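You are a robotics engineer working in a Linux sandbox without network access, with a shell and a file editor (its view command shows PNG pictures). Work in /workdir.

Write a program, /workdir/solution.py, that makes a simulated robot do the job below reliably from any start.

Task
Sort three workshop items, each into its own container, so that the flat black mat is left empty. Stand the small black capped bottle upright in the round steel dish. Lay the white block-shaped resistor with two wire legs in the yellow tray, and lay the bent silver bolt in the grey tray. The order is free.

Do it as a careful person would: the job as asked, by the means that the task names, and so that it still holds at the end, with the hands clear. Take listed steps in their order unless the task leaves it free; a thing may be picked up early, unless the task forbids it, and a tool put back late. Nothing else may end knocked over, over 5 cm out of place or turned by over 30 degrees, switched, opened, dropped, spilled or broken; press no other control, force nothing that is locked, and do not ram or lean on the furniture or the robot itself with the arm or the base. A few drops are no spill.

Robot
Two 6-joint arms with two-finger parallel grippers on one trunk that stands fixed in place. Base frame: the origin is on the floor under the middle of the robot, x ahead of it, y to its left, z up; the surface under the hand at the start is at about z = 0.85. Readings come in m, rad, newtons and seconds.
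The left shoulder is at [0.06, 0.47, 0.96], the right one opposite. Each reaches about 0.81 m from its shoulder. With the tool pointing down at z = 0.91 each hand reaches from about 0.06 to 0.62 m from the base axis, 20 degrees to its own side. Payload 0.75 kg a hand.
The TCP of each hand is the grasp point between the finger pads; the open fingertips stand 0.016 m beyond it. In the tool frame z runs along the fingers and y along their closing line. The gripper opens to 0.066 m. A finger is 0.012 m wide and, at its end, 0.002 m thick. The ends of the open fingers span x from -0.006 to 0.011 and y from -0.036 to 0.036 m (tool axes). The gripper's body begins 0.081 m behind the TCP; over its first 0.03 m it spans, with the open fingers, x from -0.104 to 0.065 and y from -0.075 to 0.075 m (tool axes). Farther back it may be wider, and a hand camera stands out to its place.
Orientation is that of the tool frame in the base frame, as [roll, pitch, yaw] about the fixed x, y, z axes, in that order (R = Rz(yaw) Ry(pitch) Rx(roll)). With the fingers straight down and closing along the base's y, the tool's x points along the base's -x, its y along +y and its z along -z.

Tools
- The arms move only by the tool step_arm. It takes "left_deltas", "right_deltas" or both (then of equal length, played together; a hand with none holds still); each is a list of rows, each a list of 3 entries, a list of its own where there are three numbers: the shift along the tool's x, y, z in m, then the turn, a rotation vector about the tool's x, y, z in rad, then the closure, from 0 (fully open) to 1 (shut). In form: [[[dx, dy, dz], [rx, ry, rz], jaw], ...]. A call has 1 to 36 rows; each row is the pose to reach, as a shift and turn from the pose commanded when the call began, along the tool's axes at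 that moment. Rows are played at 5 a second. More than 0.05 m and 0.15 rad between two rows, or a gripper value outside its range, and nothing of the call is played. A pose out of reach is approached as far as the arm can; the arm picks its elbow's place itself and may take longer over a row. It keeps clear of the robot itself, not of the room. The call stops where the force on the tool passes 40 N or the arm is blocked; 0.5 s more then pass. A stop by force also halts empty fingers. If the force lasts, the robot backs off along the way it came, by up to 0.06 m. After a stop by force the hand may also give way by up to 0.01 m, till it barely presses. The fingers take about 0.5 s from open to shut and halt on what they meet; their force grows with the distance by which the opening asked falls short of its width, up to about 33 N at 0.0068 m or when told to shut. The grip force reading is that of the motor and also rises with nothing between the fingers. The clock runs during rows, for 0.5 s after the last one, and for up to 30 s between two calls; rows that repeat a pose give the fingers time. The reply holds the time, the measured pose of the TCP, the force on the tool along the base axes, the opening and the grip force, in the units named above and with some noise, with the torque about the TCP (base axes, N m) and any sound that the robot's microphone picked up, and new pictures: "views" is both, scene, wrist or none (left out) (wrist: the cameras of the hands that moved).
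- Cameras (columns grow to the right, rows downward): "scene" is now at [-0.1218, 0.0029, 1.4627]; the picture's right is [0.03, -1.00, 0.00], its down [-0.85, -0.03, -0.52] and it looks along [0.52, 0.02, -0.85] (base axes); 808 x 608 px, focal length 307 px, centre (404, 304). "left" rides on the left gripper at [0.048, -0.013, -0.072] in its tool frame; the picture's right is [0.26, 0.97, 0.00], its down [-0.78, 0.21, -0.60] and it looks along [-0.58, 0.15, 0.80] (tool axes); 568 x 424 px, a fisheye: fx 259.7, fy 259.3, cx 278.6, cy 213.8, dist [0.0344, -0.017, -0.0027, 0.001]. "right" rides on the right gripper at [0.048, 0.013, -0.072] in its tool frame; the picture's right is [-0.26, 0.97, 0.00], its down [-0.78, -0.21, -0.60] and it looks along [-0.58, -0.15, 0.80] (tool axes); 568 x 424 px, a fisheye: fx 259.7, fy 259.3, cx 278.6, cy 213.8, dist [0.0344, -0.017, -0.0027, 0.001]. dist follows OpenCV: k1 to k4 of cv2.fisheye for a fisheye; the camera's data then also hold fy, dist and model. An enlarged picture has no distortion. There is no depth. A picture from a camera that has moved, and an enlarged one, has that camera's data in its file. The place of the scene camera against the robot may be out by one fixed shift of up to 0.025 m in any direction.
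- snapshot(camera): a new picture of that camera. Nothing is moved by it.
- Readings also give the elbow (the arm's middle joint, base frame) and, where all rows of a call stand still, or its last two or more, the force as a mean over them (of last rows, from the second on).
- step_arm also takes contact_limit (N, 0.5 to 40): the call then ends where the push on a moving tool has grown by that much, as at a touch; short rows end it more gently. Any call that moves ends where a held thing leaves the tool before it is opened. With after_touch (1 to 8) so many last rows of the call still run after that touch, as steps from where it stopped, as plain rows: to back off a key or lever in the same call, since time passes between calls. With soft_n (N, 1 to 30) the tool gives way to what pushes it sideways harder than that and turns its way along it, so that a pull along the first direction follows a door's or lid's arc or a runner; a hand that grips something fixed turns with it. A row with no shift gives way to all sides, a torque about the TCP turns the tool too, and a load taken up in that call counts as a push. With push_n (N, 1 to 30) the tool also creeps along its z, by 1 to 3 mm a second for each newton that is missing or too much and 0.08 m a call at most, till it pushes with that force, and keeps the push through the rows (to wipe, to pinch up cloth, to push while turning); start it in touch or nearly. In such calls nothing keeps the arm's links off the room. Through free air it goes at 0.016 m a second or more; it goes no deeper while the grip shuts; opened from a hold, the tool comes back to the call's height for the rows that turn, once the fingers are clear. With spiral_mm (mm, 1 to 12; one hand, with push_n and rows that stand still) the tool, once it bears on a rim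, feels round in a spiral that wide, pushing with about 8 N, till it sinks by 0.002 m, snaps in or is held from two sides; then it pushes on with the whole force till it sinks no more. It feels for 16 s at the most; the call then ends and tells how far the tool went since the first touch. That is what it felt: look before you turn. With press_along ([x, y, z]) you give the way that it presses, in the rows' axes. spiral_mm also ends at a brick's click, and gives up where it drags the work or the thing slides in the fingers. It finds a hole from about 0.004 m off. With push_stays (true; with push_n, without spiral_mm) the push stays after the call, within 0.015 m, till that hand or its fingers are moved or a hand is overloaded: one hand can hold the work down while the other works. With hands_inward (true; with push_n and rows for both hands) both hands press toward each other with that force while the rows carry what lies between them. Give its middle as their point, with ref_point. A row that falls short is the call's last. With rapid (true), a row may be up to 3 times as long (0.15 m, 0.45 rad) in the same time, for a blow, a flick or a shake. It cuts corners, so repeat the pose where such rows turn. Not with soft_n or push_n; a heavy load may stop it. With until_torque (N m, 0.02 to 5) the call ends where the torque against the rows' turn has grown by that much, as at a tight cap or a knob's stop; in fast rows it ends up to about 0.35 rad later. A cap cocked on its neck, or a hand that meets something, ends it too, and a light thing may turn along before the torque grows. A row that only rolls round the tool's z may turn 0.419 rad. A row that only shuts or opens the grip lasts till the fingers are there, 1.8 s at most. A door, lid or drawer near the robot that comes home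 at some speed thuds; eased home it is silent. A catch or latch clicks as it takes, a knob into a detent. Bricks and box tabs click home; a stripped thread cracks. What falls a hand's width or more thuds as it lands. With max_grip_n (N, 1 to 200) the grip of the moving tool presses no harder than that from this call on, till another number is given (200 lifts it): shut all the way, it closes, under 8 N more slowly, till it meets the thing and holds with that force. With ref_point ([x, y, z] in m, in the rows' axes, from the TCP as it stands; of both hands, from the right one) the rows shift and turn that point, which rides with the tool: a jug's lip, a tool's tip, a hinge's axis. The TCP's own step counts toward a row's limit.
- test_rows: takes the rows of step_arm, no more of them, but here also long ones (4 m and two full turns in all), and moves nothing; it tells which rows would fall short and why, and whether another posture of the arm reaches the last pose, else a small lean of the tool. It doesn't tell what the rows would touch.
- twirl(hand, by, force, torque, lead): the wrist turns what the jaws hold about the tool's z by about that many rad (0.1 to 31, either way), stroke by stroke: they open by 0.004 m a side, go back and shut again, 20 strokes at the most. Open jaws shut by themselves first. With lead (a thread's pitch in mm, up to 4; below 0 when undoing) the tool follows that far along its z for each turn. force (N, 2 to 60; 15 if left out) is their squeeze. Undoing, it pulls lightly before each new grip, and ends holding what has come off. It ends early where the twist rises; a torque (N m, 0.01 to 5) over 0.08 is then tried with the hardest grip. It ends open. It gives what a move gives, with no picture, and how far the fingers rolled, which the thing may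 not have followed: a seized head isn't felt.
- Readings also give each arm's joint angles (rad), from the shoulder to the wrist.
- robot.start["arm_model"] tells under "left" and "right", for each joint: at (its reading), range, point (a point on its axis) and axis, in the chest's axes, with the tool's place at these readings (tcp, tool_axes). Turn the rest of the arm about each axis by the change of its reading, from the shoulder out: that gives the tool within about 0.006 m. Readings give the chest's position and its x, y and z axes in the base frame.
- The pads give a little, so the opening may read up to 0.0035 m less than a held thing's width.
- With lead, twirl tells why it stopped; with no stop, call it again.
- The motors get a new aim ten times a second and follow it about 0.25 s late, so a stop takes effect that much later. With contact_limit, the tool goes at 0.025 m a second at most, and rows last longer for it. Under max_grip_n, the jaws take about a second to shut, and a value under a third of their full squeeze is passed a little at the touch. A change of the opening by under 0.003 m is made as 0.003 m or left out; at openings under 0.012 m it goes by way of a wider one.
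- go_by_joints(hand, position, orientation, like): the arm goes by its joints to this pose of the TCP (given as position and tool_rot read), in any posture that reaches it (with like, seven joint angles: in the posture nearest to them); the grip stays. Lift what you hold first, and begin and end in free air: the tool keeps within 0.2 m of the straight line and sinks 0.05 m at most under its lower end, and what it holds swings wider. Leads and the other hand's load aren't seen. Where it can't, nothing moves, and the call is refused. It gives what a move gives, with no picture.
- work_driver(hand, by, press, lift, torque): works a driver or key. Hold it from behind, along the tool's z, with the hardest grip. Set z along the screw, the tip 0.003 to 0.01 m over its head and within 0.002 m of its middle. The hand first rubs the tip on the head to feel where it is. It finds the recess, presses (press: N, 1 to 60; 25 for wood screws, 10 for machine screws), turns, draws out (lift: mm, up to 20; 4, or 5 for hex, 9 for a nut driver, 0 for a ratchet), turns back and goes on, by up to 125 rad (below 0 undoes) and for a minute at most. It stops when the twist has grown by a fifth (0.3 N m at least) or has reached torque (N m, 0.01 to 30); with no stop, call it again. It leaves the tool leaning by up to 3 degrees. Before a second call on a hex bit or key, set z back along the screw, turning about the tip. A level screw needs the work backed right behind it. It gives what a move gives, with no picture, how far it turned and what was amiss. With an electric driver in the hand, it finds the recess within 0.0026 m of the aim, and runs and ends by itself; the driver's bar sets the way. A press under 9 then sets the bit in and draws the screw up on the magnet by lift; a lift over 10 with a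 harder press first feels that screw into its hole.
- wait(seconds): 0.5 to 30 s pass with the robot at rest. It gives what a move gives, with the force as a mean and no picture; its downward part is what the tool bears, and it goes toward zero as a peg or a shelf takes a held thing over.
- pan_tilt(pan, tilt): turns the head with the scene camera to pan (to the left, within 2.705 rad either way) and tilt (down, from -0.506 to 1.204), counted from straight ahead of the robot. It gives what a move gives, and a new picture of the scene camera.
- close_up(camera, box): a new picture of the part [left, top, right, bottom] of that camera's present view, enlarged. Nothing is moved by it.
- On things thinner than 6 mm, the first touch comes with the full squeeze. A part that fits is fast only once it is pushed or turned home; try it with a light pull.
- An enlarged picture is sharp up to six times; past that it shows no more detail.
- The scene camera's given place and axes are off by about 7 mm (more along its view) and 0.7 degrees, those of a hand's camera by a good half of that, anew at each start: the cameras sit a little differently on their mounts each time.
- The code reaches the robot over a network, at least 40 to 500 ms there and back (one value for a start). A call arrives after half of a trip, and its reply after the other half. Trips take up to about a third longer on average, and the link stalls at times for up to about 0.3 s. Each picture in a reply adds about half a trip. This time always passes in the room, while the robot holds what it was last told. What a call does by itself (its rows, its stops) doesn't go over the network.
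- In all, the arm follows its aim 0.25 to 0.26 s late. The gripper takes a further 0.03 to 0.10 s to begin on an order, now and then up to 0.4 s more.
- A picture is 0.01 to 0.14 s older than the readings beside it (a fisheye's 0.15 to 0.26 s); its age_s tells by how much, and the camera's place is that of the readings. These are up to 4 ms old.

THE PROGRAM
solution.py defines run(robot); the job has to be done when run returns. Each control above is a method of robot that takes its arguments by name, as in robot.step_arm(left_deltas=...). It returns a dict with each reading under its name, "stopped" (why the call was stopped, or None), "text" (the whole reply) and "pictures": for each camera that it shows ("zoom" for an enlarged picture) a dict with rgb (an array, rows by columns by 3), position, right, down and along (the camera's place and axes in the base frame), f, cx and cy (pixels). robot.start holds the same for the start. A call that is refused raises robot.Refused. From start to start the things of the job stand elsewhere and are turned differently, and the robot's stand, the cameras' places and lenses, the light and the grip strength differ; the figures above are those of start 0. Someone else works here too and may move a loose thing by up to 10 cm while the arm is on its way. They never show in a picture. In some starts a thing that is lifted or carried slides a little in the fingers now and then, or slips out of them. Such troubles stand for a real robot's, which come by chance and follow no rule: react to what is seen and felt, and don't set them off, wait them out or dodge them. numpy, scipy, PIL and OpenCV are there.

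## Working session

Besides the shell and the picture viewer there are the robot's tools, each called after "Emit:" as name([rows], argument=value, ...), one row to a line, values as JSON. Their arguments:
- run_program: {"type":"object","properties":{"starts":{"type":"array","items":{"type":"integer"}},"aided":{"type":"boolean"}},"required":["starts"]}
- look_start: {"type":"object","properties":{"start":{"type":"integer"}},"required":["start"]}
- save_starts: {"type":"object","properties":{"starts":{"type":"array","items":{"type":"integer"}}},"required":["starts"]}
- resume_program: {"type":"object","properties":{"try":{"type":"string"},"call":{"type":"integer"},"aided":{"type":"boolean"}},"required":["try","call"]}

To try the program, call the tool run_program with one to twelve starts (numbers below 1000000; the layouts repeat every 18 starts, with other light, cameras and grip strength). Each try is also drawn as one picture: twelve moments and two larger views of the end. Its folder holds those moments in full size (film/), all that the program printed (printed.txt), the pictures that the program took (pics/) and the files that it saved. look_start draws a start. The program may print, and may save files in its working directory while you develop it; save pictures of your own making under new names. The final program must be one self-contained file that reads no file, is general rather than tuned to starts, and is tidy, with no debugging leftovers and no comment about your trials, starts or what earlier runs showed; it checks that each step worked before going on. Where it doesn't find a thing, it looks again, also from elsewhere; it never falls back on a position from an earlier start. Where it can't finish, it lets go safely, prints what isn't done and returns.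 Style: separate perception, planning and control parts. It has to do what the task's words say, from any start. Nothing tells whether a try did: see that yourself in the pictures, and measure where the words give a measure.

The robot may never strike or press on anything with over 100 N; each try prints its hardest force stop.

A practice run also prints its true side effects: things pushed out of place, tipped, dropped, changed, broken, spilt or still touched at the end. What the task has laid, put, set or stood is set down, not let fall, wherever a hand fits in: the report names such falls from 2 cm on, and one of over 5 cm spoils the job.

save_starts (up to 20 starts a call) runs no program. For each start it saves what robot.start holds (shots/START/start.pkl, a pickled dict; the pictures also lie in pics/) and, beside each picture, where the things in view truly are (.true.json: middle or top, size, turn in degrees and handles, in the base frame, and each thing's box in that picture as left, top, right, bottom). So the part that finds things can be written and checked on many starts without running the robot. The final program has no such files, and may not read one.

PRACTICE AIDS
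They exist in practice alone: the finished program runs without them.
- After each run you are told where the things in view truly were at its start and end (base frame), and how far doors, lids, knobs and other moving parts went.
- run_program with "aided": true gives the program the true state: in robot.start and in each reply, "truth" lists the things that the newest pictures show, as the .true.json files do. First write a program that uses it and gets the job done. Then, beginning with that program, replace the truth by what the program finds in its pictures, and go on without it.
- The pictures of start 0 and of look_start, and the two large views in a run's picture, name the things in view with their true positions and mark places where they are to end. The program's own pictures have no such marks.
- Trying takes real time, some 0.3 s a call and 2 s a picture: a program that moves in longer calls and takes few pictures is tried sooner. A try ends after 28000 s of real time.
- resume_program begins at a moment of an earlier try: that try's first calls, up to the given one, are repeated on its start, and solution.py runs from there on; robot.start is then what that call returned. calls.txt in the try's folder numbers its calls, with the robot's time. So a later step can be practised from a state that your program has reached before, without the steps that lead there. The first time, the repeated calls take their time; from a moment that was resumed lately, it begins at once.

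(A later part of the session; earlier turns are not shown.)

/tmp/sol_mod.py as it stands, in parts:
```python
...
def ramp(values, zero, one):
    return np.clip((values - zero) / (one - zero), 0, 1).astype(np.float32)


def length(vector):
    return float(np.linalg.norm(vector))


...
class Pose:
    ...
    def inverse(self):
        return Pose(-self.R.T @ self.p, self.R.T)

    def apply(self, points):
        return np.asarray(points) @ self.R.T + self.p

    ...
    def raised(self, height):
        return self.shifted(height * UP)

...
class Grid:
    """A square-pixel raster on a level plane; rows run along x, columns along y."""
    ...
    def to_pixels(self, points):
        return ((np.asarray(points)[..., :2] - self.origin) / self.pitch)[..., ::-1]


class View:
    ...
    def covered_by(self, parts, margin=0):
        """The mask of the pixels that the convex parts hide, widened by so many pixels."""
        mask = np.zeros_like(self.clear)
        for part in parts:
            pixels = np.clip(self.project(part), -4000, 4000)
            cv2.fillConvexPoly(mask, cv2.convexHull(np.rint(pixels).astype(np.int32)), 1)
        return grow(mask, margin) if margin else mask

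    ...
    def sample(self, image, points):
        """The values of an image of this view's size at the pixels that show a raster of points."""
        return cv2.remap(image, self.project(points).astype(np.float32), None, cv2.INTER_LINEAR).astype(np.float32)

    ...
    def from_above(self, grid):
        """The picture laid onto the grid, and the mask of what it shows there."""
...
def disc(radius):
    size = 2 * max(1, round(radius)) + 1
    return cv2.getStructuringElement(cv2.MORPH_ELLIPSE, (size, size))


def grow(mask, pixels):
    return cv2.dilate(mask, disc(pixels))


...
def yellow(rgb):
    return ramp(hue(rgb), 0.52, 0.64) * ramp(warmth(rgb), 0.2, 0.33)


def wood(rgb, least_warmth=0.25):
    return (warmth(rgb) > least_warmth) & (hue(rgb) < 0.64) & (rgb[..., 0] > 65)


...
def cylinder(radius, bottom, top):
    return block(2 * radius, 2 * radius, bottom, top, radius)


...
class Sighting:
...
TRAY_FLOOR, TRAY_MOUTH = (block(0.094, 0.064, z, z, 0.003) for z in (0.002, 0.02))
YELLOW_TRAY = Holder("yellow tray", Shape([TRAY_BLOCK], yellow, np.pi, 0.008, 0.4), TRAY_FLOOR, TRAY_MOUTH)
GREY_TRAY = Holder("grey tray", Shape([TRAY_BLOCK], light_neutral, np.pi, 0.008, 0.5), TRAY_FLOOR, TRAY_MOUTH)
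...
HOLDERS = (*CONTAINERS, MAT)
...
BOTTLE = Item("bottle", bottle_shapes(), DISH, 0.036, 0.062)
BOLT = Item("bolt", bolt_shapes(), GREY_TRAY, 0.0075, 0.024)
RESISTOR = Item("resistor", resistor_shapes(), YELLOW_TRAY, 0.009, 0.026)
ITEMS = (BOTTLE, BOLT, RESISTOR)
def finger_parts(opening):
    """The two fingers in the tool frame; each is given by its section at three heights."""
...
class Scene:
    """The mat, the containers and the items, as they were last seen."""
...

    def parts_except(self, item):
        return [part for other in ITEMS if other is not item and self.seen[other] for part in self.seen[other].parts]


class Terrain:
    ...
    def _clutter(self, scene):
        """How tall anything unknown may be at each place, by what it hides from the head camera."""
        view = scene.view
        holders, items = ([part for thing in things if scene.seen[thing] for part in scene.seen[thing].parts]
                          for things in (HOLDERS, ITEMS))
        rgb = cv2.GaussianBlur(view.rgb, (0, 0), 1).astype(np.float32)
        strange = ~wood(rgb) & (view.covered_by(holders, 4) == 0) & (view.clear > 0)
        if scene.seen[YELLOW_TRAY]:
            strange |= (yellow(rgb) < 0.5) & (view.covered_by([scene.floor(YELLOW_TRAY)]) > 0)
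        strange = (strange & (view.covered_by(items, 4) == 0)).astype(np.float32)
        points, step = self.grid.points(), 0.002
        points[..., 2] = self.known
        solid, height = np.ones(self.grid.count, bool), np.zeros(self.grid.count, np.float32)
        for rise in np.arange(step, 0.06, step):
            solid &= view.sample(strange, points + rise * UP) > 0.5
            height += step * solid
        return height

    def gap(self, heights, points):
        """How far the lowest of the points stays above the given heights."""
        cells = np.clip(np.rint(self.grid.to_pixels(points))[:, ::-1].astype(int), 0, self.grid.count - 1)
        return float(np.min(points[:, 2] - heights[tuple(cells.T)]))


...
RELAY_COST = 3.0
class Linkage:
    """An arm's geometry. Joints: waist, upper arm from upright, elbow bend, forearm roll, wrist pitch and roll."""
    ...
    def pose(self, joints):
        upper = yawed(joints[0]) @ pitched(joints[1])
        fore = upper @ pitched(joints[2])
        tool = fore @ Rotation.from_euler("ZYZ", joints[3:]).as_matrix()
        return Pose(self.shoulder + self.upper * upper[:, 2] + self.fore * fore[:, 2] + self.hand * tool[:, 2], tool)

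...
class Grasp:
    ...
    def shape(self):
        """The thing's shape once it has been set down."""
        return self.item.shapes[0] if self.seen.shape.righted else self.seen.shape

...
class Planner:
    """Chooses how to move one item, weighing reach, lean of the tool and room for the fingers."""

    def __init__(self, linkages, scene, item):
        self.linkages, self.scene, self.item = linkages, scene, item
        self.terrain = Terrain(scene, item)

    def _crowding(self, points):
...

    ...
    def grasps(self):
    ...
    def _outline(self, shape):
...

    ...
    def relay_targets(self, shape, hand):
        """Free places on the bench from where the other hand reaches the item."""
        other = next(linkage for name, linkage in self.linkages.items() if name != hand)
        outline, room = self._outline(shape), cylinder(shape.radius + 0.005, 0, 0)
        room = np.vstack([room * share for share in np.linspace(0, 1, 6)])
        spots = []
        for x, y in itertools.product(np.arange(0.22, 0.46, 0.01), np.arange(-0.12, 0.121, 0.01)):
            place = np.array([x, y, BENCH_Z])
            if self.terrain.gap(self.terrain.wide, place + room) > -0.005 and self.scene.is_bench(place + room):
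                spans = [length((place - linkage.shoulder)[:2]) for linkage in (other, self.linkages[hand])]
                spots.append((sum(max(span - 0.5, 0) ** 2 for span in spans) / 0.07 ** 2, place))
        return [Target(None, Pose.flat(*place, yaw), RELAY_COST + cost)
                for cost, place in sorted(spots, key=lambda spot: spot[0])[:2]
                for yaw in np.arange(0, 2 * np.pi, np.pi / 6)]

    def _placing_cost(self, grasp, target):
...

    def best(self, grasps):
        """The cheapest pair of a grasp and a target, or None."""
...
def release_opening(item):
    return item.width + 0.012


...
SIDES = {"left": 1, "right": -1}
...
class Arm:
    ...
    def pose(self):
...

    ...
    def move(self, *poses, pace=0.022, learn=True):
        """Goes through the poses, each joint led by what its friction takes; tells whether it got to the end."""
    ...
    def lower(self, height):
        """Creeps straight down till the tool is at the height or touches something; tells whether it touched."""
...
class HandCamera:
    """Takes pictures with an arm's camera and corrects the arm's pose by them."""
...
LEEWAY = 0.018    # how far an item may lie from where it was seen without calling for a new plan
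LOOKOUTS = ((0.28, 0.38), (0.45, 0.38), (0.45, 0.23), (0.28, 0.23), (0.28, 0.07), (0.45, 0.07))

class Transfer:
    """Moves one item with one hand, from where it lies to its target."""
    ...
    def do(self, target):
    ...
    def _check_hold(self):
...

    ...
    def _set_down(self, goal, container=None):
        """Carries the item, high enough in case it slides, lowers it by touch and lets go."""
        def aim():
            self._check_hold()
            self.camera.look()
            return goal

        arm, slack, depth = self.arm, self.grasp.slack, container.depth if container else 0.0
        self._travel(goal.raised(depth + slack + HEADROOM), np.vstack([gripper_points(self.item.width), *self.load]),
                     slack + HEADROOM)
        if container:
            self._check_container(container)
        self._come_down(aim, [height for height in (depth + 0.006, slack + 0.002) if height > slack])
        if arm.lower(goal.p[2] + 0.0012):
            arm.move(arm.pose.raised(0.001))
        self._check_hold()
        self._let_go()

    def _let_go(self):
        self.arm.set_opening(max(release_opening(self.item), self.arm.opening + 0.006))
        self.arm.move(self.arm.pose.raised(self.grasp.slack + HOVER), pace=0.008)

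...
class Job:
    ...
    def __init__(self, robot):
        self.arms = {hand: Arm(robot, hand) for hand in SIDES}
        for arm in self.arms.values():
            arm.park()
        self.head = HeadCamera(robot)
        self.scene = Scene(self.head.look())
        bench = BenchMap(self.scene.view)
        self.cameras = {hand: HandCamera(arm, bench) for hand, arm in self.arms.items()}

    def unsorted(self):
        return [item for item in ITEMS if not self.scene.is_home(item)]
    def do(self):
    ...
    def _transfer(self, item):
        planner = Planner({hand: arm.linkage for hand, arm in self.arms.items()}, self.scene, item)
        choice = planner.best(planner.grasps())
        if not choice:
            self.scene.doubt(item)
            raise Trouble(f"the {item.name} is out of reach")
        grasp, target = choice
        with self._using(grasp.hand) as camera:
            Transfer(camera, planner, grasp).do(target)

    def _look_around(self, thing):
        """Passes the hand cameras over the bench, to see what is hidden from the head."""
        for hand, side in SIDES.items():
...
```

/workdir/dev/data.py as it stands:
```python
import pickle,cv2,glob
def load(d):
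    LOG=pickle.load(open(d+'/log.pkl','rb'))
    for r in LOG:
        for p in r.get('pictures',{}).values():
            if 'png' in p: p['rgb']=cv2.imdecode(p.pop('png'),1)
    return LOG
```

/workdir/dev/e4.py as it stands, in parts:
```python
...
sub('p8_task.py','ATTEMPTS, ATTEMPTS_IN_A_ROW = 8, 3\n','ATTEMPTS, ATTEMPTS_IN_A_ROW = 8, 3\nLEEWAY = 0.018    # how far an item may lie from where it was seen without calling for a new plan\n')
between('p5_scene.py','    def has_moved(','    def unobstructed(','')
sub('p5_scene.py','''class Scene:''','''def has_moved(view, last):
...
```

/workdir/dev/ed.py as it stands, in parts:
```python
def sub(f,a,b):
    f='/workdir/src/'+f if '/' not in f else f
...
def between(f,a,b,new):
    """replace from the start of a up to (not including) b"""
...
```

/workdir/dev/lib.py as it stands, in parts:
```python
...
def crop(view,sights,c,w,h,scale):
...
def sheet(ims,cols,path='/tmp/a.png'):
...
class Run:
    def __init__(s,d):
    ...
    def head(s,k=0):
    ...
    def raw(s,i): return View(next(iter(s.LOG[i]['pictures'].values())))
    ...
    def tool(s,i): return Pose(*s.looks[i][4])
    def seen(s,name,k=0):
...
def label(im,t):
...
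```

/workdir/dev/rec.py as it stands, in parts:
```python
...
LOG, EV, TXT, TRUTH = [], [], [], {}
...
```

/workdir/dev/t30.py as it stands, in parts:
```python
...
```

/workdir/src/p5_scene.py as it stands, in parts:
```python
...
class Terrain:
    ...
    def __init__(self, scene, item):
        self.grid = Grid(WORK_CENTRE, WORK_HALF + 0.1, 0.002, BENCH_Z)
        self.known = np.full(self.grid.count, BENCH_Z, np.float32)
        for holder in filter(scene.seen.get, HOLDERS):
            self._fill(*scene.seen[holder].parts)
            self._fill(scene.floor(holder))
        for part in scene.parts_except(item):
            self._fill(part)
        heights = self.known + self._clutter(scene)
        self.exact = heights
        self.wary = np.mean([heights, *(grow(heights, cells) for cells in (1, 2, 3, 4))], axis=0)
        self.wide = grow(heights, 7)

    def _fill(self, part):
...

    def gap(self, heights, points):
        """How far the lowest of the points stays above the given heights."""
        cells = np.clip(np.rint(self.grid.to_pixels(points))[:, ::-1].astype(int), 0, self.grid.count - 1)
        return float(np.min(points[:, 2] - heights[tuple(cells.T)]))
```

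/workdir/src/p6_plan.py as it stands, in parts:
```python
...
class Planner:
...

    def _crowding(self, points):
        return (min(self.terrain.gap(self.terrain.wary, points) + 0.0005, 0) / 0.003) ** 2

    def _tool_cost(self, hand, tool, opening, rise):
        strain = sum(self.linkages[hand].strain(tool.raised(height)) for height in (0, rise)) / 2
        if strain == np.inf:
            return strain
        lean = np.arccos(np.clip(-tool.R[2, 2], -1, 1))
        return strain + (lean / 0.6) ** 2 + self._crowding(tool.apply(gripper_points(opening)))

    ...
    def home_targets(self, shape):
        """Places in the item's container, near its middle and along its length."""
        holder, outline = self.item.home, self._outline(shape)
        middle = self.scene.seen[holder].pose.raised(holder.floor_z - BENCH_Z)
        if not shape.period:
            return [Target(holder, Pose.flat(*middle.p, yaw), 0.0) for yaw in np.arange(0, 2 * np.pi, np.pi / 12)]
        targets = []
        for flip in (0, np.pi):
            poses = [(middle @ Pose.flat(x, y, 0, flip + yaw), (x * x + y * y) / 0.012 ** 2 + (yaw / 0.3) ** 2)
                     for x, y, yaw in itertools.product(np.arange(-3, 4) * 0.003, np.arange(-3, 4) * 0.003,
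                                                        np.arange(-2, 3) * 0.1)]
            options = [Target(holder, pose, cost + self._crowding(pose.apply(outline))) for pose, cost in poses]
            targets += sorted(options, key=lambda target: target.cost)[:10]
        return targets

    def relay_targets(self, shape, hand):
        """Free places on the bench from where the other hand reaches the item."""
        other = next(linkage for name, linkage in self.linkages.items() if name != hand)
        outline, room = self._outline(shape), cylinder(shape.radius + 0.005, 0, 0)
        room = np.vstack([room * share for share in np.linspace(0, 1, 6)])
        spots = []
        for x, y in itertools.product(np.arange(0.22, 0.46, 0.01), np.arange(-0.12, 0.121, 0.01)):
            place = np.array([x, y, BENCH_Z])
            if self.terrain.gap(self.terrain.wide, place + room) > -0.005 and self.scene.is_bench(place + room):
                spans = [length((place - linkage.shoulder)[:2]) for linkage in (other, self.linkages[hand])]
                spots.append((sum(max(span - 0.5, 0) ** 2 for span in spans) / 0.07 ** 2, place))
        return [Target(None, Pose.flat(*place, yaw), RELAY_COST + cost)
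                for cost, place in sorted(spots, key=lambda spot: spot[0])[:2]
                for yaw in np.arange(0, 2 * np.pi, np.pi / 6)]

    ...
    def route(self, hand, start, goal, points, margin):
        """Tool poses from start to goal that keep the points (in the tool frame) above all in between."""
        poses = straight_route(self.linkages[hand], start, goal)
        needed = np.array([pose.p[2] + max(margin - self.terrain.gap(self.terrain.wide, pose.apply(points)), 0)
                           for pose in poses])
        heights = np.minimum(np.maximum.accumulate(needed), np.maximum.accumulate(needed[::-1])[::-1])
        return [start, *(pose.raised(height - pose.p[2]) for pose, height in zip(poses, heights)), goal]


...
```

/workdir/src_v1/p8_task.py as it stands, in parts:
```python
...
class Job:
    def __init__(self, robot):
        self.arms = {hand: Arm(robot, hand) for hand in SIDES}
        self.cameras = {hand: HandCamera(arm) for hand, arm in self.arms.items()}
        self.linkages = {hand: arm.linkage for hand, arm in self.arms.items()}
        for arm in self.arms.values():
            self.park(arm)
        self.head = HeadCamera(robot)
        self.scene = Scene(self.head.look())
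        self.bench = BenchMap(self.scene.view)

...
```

View /tmp/a.png

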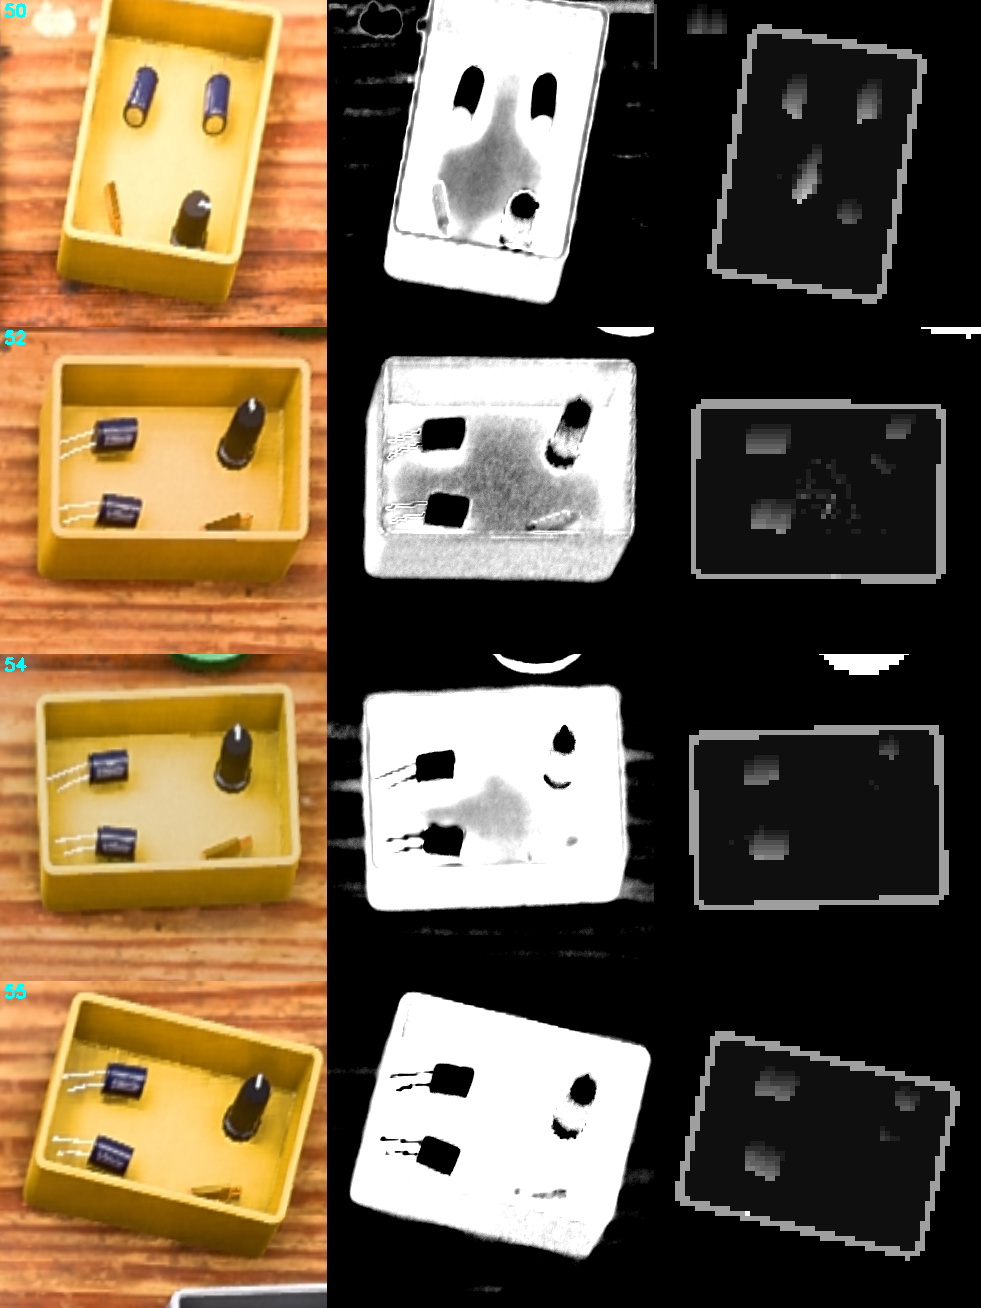

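```bash
cd /workdir/dev && cat > t31.py <<'EOF'
from lib import *
import sys
R=Run('54'); ims=[]
for k in (len(R.scenes)-2,len(R.scenes)-1):
    v=R.head(k); y=R.seen('yellow tray',k)
    g=Grid(y.pose.p,0.06,0.0003,0.856); rgb,_=v.from_above(g)
    ims.append(label(rgb[::-1,::-1].astype(np.uint8),k))
for i in (116,118,120,127):
    ims.append(label(cv2.resize(R.raw(i).rgb[80:380,130:430],(402,402)),i))
sheet(ims,3)
for r in R.LOG[:1]+R.LOG[-3:]:
    for t in r.get('truth',[]):
        if 'tray' in t['name']: print(t)
EOF
python t31.py
```

```text
{'name': 'parts tray', 'top': [0.414, -0.067, 0.852], 'size': [0.092, 0.062], 'yaw': -87.0}
{'name': 'scrap tray', 'top': [0.273, -0.112, 0.852], 'size': [0.092, 0.062], 'yaw': -31.0}
{'name': 'scrap tray', 'centre': [0.273, -0.112, 0.86], 'size': [0.1, 0.07, 0.02], 'yaw': -31.0, 'tilt': 0, 'foot_top_z': [0.85, 0.87]}
{'name': 'parts tray', 'centre': [0.414, -0.067, 0.86], 'size': [0.1, 0.07, 0.02], 'yaw': -87.0, 'tilt': 0, 'foot_top_z': [0.85, 0.87]}
{'name': 'parts tray', 'top': [0.421, -0.068, 0.852], 'size': [0.092, 0.062], 'yaw': -87.0}
{'name': 'scrap tray', 'top': [0.268, -0.114, 0.852], 'size': [0.092, 0.062], 'yaw': -31.0}
{'name': 'parts tray', 'top': [0.421, -0.068, 0.852], 'size': [0.092, 0.062], 'yaw': -87.0}
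{'name': 'scrap tray', 'top': [0.268, -0.114, 0.852], 'size': [0.092, 0.062], 'yaw': -31.0}
{'name': 'parts tray', 'top': [0.421, -0.068, 0.852], 'size': [0.092, 0.062], 'yaw': -87.0}
{'name': 'scrap tray', 'top': [0.268, -0.114, 0.852], 'size': [0.092, 0.062], 'yaw': -31.0}
```

View /tmp/a.png

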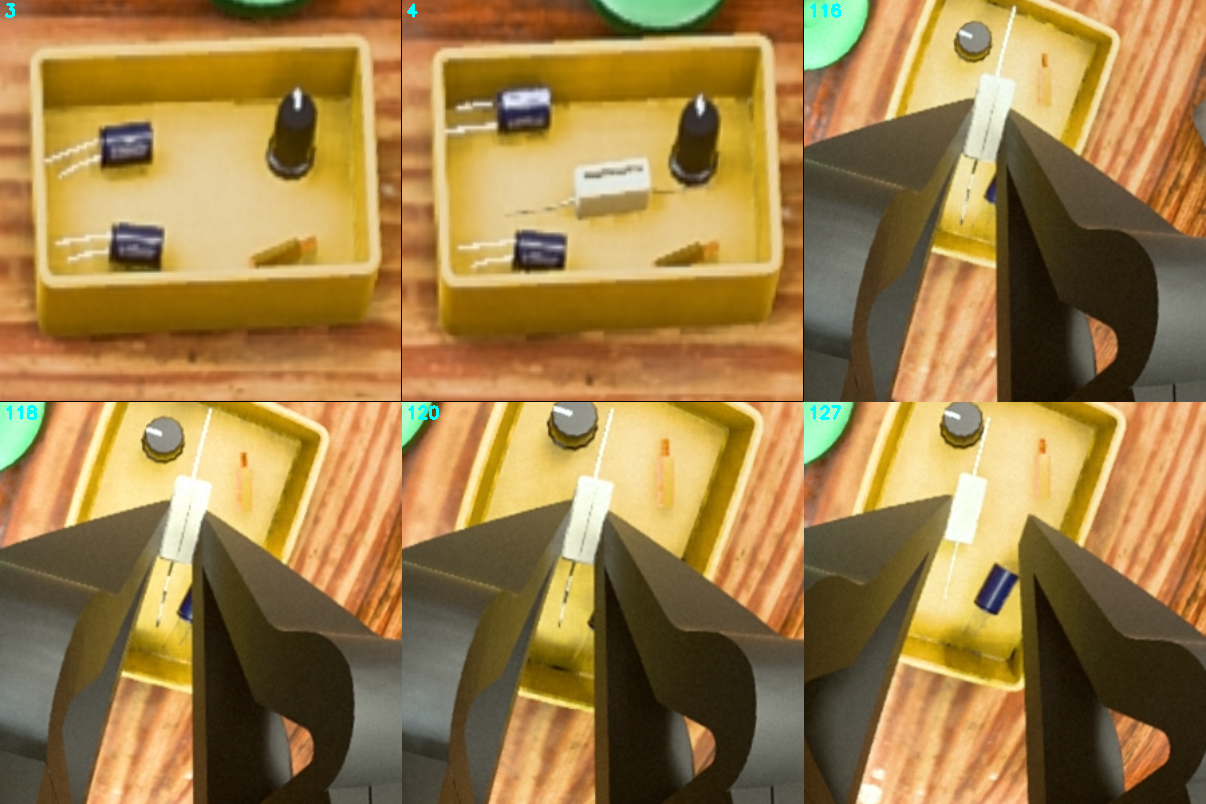

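```bash
cd /workdir/dev && cat > t32.py <<'EOF'
from lib import *
import sys
ims=[]
for st in '38 41 42 43 44 45 46 47 48 49 50 51 52 53 54 55 56 57'.split():
    R=Run(st); v=R.head(0)
    rgb=cv2.GaussianBlur(v.rgb,(0,0),1).astype(np.float32)
    for H in (YELLOW_TRAY,GREY_TRAY):
        s=R.seen(H.name,0)
        mouth=v.covered_by([s.pose.apply(H.mouth)])>0; floor=(v.covered_by([s.pose.apply(H.floor)])>0)&mouth
        red=rgb[...,0]; u=np.median(red[floor])
        im=v.rgb.copy()
        a=(mouth&(red<0.5*u)); b=floor&(red<0.7*u)&~a
        im[a]=(255,0,0); im[b]=(0,255,0)
        w=copy.copy(v); w.rgb=im
        ims.append(label(crop(w,[],s.pose.p+[0,0,0.01],190,160,1.05),st+' %d'%u))
sheet(ims,6)
EOF
python t32.py
```

```text
(no output)
```

View /tmp/a.png

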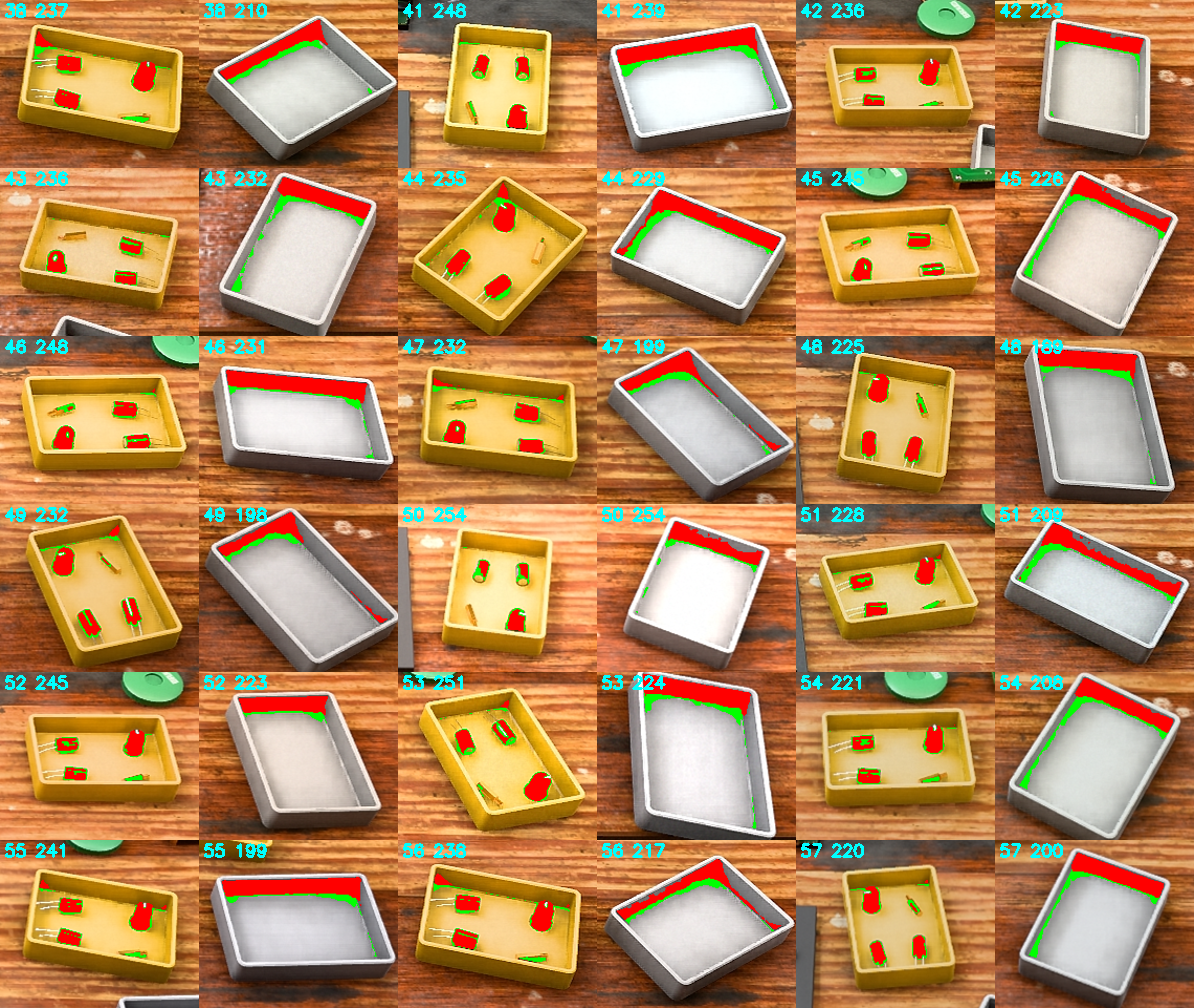

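```bash
cd /workdir/dev && cat ed.py && cat > e1.py <<'EOF'
from ed import *
sub('p5_scene','''        view = scene.view
        holders, items = ([part for thing in things if scene.seen[thing] for part in scene.seen[thing].parts]
                          for things in (HOLDERS, ITEMS))
        rgb = cv2.GaussianBlur(view.rgb, (0, 0), 1).astype(np.float32)
        strange = ~wood(rgb) & (view.covered_by(holders, 4) == 0) & (view.clear > 0)
        if scene.seen[YELLOW_TRAY]:
            strange |= (yellow(rgb) < 0.5) & (view.covered_by([scene.floor(YELLOW_TRAY)]) > 0)
        strange = (strange & (view.covered_by(items, 4) == 0)).astype(np.float32)
        points, step = self.grid.points(), 0.002
''','''        strange, points, step = scene.strange().astype(np.float32), self.grid.points(), 0.002
''')
sub('p5_scene','''            solid &= view.sample(strange''','''            solid &= scene.view.sample(strange''')
sub('p5_scene','''    def parts_except(self, item):
        return [part for other in ITEMS if other is not item and self.seen[other] for part in self.seen[other].parts]
''','''    def parts_of(self, things):
        return [part for thing in things if self.seen[thing] for part in self.seen[thing].parts]

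    def parts_except(self, item):
        return self.parts_of(other for other in ITEMS if other is not item)

    def strange(self):
        """The mask of what else the head camera sees: all but wood on the bench, dark parts in the yellow tray."""
        view = self.view
        rgb = cv2.GaussianBlur(view.rgb, (0, 0), 1).astype(np.float32)
        mask = ~wood(rgb) & (view.covered_by(self.parts_of(HOLDERS), 4) == 0) & (view.clear > 0)
        if tray := self.seen[YELLOW_TRAY]:
            mouth, floor = (view.covered_by([tray.pose.apply(part)]) > 0 for part in (TRAY_MOUTH, TRAY_FLOOR))
            dark = mouth & (rgb[..., 0] < np.where(floor, 0.72, 0.45) * np.median(rgb[mouth & floor, 0]))
            mask |= cv2.morphologyEx(dark.astype(np.uint8), cv2.MORPH_CLOSE, disc(3)) > 0
        return mask & (view.covered_by(self.parts_of(ITEMS), 4) == 0)
''')
sub('p6_plan','''    def __init__(self, linkages, scene, item):
        self.linkages, self.scene, self.item = linkages, scene, item
''','''    def __init__(self, linkages, scene, item, relay_cost):
        self.linkages, self.scene, self.item, self.relay_cost = linkages, scene, item, relay_cost
''')
sub('p6_plan','''        """Free places on the bench from where the other hand reaches the item."""
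        other = next(linkage for name, linkage in self.linkages.items() if name != hand)
        outline, room = self._outline(shape), cylinder(shape.radius + 0.005, 0, 0)
        room = np.vstack([room * share for share in np.linspace(0, 1, 6)])
        spots = []
''','''        """Free places on the bench that both hands reach, if the other hand is nearer to the item's container."""
        home = self.scene.seen[self.item.home].pose.p
        if hand == min(self.linkages, key=lambda hand: length(home - self.linkages[hand].shoulder)):
            return []
        room = np.vstack([cylinder(share * (shape.radius + 0.005), 0, 0) for share in np.linspace(0, 1, 6)])
        spots = []
''')
sub('p6_plan','''for linkage in (other, self.linkages[hand])]''','''for linkage in self.linkages.values()]''')
sub('p6_plan','''RELAY_COST + cost)''','''self.relay_cost + cost)''')
sub('p6_plan','''    return item.width + 0.012''','''    return 1.25 * item.width + 0.004''')
sub('p8_task','''        self.cameras = {hand: HandCamera(arm, bench) for hand, arm in self.arms.items()}
''','''        self.cameras = {hand: HandCamera(arm, bench) for hand, arm in self.arms.items()}
        self.relay_costs = dict.fromkeys(ITEMS, RELAY_COST)
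''')
sub('p8_task','''        planner = Planner({hand: arm.linkage for hand, arm in self.arms.items()}, self.scene, item)
''','''        linkages = {hand: arm.linkage for hand, arm in self.arms.items()}
        planner = Planner(linkages, self.scene, item, self.relay_costs[item])
''')
sub('p8_task','''            Transfer(camera, planner, grasp).do(target)
''','''            Transfer(camera, planner, grasp).do(target)
        if not target.holder:
            self.relay_costs[item] *= 10
''')
sub('p8_task','''        if arm.lower(goal.p[2] + 0.0012):
            arm.move(arm.pose.raised(0.001))
        self._check_hold()
''','''        if arm.lower(goal.p[2] + RELEASE_GAP):
            arm.move(arm.pose.raised(RELEASE_GAP))
        self._check_hold()
''')
sub('p8_task','''self.arm.opening + 0.006))''','''self.arm.opening + 0.005))''')
sub('p8_task','''LOOKOUTS =''','''RELEASE_GAP = 0.0025    # keeps the opening fingertips from dragging the container along
LOOKOUTS =''')
EOF
python e1.py && python t30.py 50 52 54 55 && cat > t33.py <<'EOF'
from lib import *
import sys
for st in sys.argv[1:]:
    R=Run(st); st0=R.LOG[0]; v=R.head(0); S=Scene.__new__(Scene); S.view=S.first=v; S.seen={t:R.seen(t.name,0) for t in (*HOLDERS,*ITEMS)}
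    L={h:Linkage(st0['arm_model'][h],st0['chest position']) for h in SIDES}
    out=[]
    for it in ITEMS:
        rc=RELAY_COST
        for n in range(3):
            P=Planner(L,S,it,rc); c=P.best(P.grasps())
            if not c: out.append('none'); break
            g,t=c; tool=g.seen.pose@g.tool
            out.append('%s %s %.1f+%.1f l%.0f r%.0f %s'%(it.name[:4],g.hand[0],g.cost,P._placing_cost(g,t),np.degrees(np.arccos(min(1,-tool.R[2,2]))),np.degrees(np.arcsin(tool.R[2,1])),((S.seen[it.home].pose.inverse()@t.pose).p*1e3).round()[:2] if t.holder else 'RELAY'))
            S.seen[it]=Sighting(g.shape,t.pose,1)
            if t.holder: break
            rc*=10
    print(st,' | '.join(out),flush=True)
EOF
(python t33.py 38 41 42 43 44 45 46 47 48 > /tmp/o1 & python t33.py 49 50 51 52 53 54 55 56 57 > /tmp/o2; wait; cat /tmp/o1 /tmp/o2)
```

```text
def sub(f,a,b):
    f='/workdir/src/'+f if '/' not in f else f
    s=open(f).read(); assert s.count(a)==1,(f,a,s.count(a)); open(f,'w').write(s.replace(a,b))
def between(f,a,b,new):
    """replace from the start of a up to (not including) b"""
    f='/workdir/src/'+f if '/' not in f else f
    s=open(f).read(); assert s.count(a)==1,(f,a,s.count(a)); i=s.index(a); j=s.index(b,i+1) if b else len(s); open(f,'w').write(s[:i]+new+s[j:])Traceback (most recent call last):
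  File "/workdir/dev/e1.py", line 2, in <module>
    sub('p5_scene','''        view = scene.view
    ~~~^^^^^^^^^^^^^^^^^^^^^^^^^^^^^^^^^^^^^^^^
            holders, items = ([part for thing in things if scene.seen[thing] for part in scene.seen[thing].parts]
            ^^^^^^^^^^^^^^^^^^^^^^^^^^^^^^^^^^^^^^^^^^^^^^^^^^^^^^^^^^^^^^^^^^^^^^^^^^^^^^^^^^^^^^^^^^^^^^^^^^^^^
    ...<7 lines>...
    ''','''        strange, points, step = scene.strange().astype(np.float32), self.grid.points(), 0.002
    ^^^^^^^^^^^^^^^^^^^^^^^^^^^^^^^^^^^^^^^^^^^^^^^^^^^^^^^^^^^^^^^^^^^^^^^^^^^^^^^^^^^^^^^^^^^^^^^^^^^^
    ''')
    ^^^^
  File "/workdir/dev/ed.py", line 3, in sub
    s=open(f).read(); assert s.count(a)==1,(f,a,s.count(a)); open(f,'w').write(s.replace(a,b))
      ~~~~^^^
FileNotFoundError: [Errno 2] No such file or directory: '/workdir/src/p5_scene'
python3.13: can't open file '/workdir/dev/t33.py': [Errno 2] No such file or directory
python3.13: can't open file '/workdir/dev/t33.py': [Errno 2] No such file or directory
```

View /tmp/a.png

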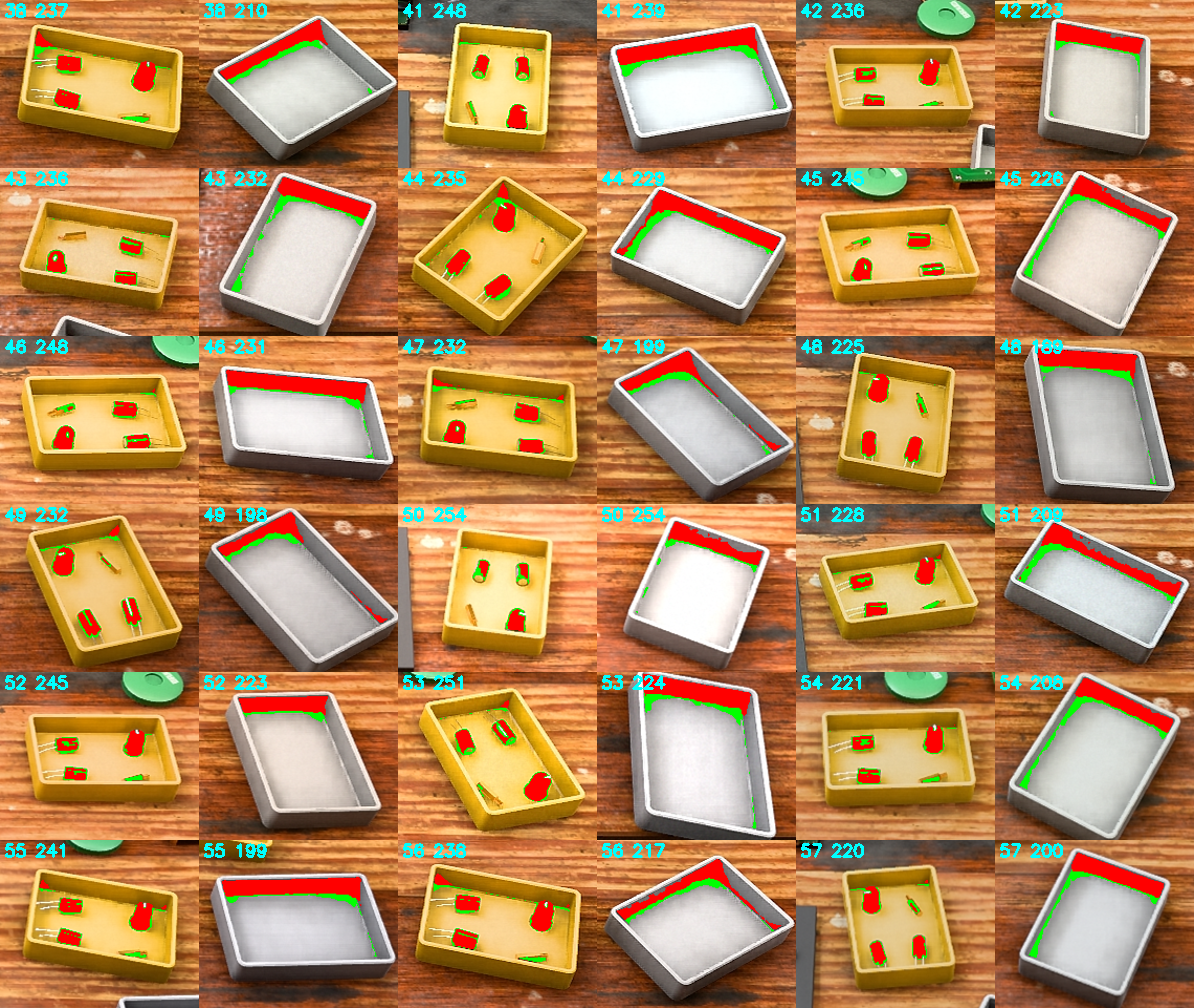

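```bash
cd /workdir/dev && sed -i "s#f='/workdir/src/'+f if '/' not in f else f#f='/workdir/src/'+f.removesuffix('.py')+'.py' if '/' not in f else f#" ed.py && python e1.py && python t30.py 50 52 54 55; cat > t33.py <<'EOF'
from lib import *
import sys
for st in sys.argv[1:]:
    R=Run(st); st0=R.LOG[0]; v=R.head(0); S=Scene.__new__(Scene); S.view=S.first=v; S.seen={t:R.seen(t.name,0) for t in (*HOLDERS,*ITEMS)}
    L={h:Linkage(st0['arm_model'][h],st0['chest position']) for h in SIDES}
    out=[]
    for it in ITEMS:
        rc=RELAY_COST
        for n in range(3):
            P=Planner(L,S,it,rc); c=P.best(P.grasps())
            if not c: out.append('none'); break
            g,t=c; tool=g.seen.pose@g.tool
            out.append('%s %s %.1f+%.1f l%.0f r%.0f %s'%(it.name[:4],g.hand[0],g.cost,P._placing_cost(g,t),np.degrees(np.arccos(min(1,-tool.R[2,2]))),np.degrees(np.arcsin(tool.R[2,1])),((S.seen[it.home].pose.inverse()@t.pose).p*1e3).round()[:2] if t.holder else 'RELAY'))
            S.seen[it]=Sighting(g.shape,t.pose,1)
            if t.holder: break
            rc*=10
    print(st,' | '.join(out),flush=True)
EOF
(python t33.py 38 41 42 43 44 45 46 47 48 > /tmp/o1 & sleep 2; python t33.py 49 50 51 52 53 54 55 56 57 > /tmp/o2; wait; cat /tmp/o1 /tmp/o2)
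```

```text
38 bott l 0.8+0.8 l30 r0 [0. 0.] | bolt r 0.0+0.0 l0 r0 [0. 0.] | resi r 0.0+0.6 l0 r0 [-6.  3.]
41 bott l 0.0+0.0 l6 r0 [0. 0.] | bolt r 0.4+0.0 l6 r0 [0. 0.] | resi r 1.9+0.4 l10 r-10 [ 3. -0.]
42 bott l 1.3+1.1 l36 r0 [0. 0.] | bolt r 0.8+0.0 l6 r0 [0. 0.] | resi r 0.4+0.9 l12 r0 [ 0. -3.]
43 bott l 0.0+0.0 l0 r0 [0. 0.] | bolt l 0.0+0.0 l0 r0 [0. 0.] | resi l 0.5+0.9 l13 r5 [6. 0.]
44 bott l 0.0+0.0 l0 r0 [0. 0.] | bolt l 0.2+0.1 l12 r0 [0. 0.] | resi l 0.0+3.0 l0 r0 RELAY | resi r 0.0+0.4 l0 r0 [-3. -0.]
45 bott l 0.1+0.0 l6 r0 [0. 0.] | bolt r 0.5+0.0 l6 r0 [0. 0.] | resi l 0.0+3.1 l0 r0 RELAY | resi r 0.0+1.1 l0 r0 [ 3. -3.]
46 bott l 0.4+0.3 l18 r0 [0. 0.] | bolt r 0.0+0.0 l0 r0 [0. 0.] | resi r 0.0+1.2 l0 r0 [3. 0.]
47 bott l 0.3+0.3 l18 r0 [0. 0.] | bolt r 0.0+0.0 l0 r0 [0. 0.] | resi r 0.0+1.0 l0 r0 [3. 0.]
48 bott l 0.3+0.3 l18 r0 [0. 0.] | bolt r 0.0+0.0 l0 r0 [0. 0.] | resi r 0.0+0.3 l0 r0 [-3.  0.]
49 bott l 0.3+0.3 l18 r0 [0. 0.] | bolt r 0.1+0.0 l0 r0 [0. 0.] | resi r 0.1+0.4 l6 r0 [3. 0.]
50 bott l 0.9+0.5 l24 r0 [0. 0.] | bolt r 1.1+0.3 l18 r0 [0. 0.] | resi r 0.1+0.5 l12 r0 [ 3. -0.]
51 bott l 1.2+0.8 l30 r0 [0. 0.] | bolt r 0.4+0.0 l5 r5 [0. 0.] | resi r 0.0+0.9 l6 r0 [-6.  3.]
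52 bott l 0.8+0.8 l30 r0 [0. 0.] | bolt r 0.0+0.0 l0 r0 [0. 0.] | resi r 0.1+0.5 l6 r0 [-3.  0.]
53 bott l 0.3+0.3 l18 r0 [0. 0.] | bolt r 0.0+0.0 l0 r0 [0. 0.] | resi r 0.0+0.4 l6 r0 [-3.  0.]
54 bott l 0.0+0.0 l0 r0 [0. 0.] | bolt l 1.1+0.3 l18 r0 [0. 0.] | resi l 0.9+1.2 l24 r5 [-3.  0.]
55 bott l 0.1+0.1 l12 r0 [0. 0.] | bolt r 0.1+0.0 l0 r0 [0. 0.] | resi r 0.0+1.0 l6 r0 [0. 0.]
56 bott l 0.7+0.5 l24 r0 [0. 0.] | bolt r 0.0+0.0 l0 r0 [0. 0.] | resi r 0.1+1.3 l0 r0 [-6.  6.]
57 bott l 0.0+0.0 l0 r0 [0. 0.] | bolt r 0.7+0.3 l18 r0 [0. 0.] | resi r 1.6+1.2 l36 r-5 [ 3. -0.]
```

```bash
cd /workdir/dev && cat > t34.py <<'EOF'
from lib import *
import sys
ims=[]
for st in sys.argv[1:]:
    R=Run(st); st0=R.LOG[0]; v=R.head(0); S=Scene.__new__(Scene); S.view=S.first=v; S.seen={t:R.seen(t.name,0) for t in (*HOLDERS,*ITEMS)}
    S.seen[BOTTLE]=S.seen[BOLT]=None
    L={h:Linkage(st0['arm_model'][h],st0['chest position']) for h in SIDES}
    P=Planner(L,S,RESISTOR,RELAY_COST); g,t=P.best(P.grasps()); y=S.seen[YELLOW_TRAY]
    G=Grid(y.pose.p,0.058,0.0004,0.856); rgb,_=v.from_above(G); im=rgb.astype(np.uint8).copy()
    h=cv2.remap(P.terrain.exact,P.terrain.grid.to_pixels(G.points()).astype(np.float32),None,cv2.INTER_NEAREST)
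    hm=np.dstack([np.clip((h-0.85)*9000,0,255).astype(np.uint8)]*3)
    for I in (im,hm):
        for part in g.shape.parts: cv2.polylines(I,[cv2.convexHull(np.rint(G.to_pixels(t.pose.apply(part))).astype(np.int32))],True,(0,255,0))
        for f in finger_parts(release_opening(RESISTOR)):
            f=(t.pose@g.hold).apply(f); f=f[f[:,2]<0.862]
            cv2.polylines(I,[cv2.convexHull(np.rint(G.to_pixels(f)).astype(np.int32))],True,(255,0,0))
    ims+=[label(im[::-1,::-1],st),hm[::-1,::-1]]
sheet(ims,4)
EOF
python t34.py 38 43 46 51 55 56 57 42
```

```text
(no output)
```

View /tmp/a.png

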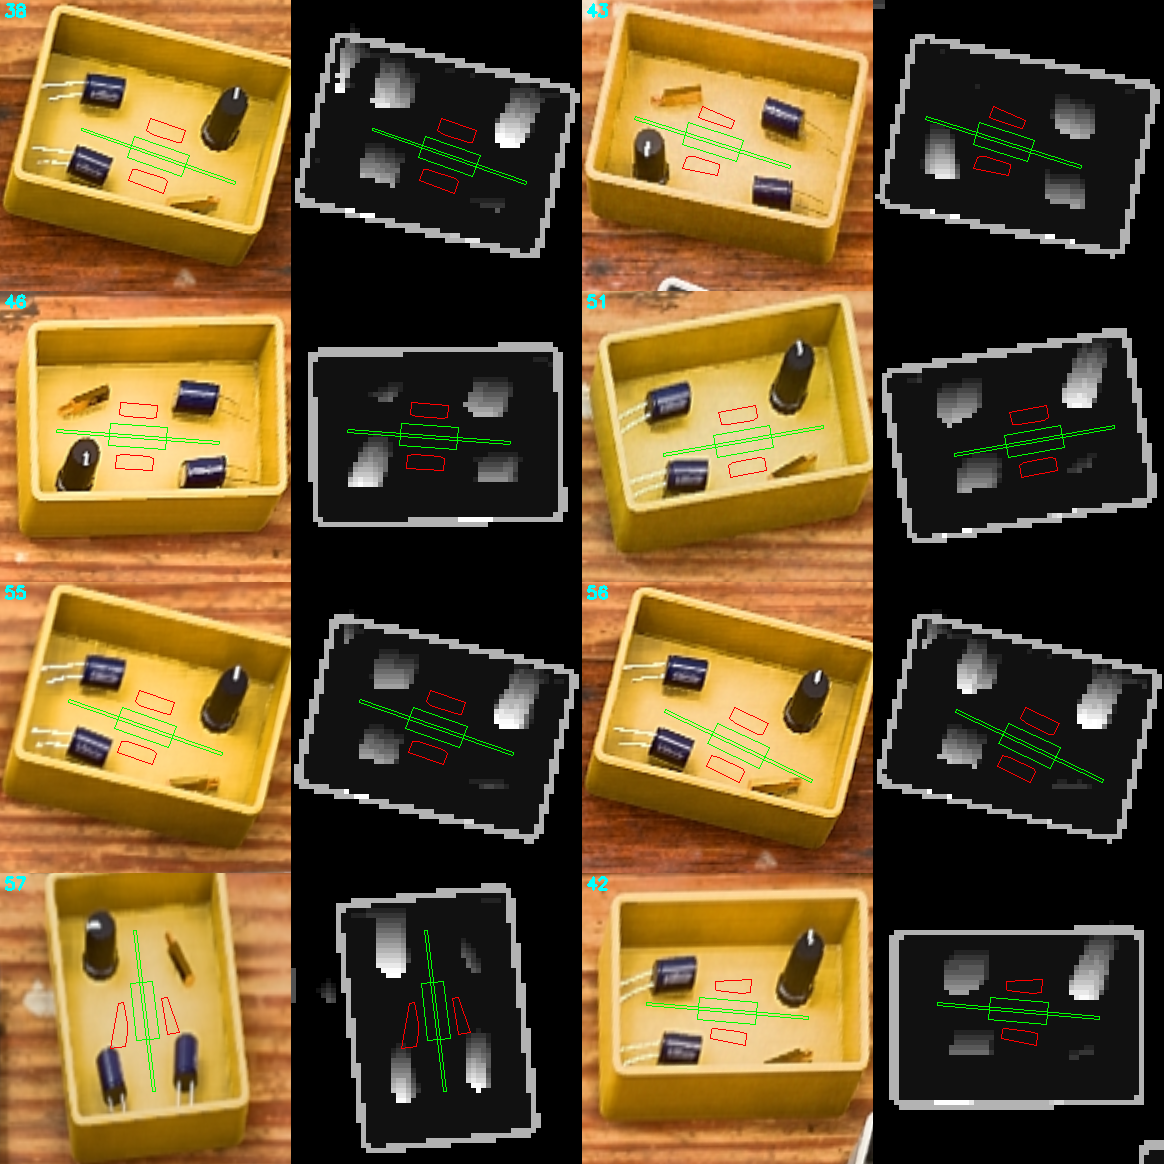

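```bash
cd /workdir/dev && cat > e2.py <<'EOF'
from ed import *
sub('p5_scene','''        self.exact = heights
        self.wary = np.mean([heights, *(grow(heights, cells) for cells in (1, 2, 3, 4))], axis=0)
        self.wide = grow(heights, 7)
''','''        self.widened = np.dstack([heights, *(grow(heights, cells) for cells in (1, 2, 3, 4, 7))])
''')
between('p5_scene','''    def gap(self, heights, points):''',None,'''    def _gaps(self, points):
        """How far the points stay above all things, as these are widened more and more."""
        cells = np.clip(np.rint(self.grid.to_pixels(points))[:, ::-1].astype(int), 0, self.grid.count - 1)
        return np.min(points[:, 2:] - self.widened[tuple(cells.T)], axis=0)

    def clearance(self, points):
        """How far the points stay above everything that is within a finger's width of them."""
        return self._gaps(points)[-1]

    def crowding(self, points):
        """The cost of the points coming near anything that is higher than they are."""
        depths = np.maximum(-self._gaps(points) - 0.0005, 0)
        return (depths[0] / 0.003) ** 2 + ramp(depths[1:-1], 0, 0.004) @ [1.2, 0.6, 0.3, 0.15]


''')
between('p6_plan','''    def _crowding(self, points):''','''    def _tool_cost''','')
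sub('p6_plan','self._crowding(tool.apply','self.terrain.crowding(tool.apply')
sub('p6_plan','self._crowding(pose.apply','self.terrain.crowding(pose.apply')
sub('p6_plan','self.terrain.gap(self.terrain.wide, place + room)','self.terrain.clearance(place + room)')
sub('p6_plan','self.terrain.gap(self.terrain.wide, pose.apply(points))','self.terrain.clearance(pose.apply(points))')
sub('p6_plan','target.cost)[:10]','target.cost)[:16]')
EOF
python e2.py; sed -i 's/P.terrain.exact/P.terrain.widened[...,0].copy()/' t34.py; time python t34.py 38 43 46 51 55 56 57 42
```

```text
real	0m6.786s
user	0m7.278s
sys	0m0.200s
```

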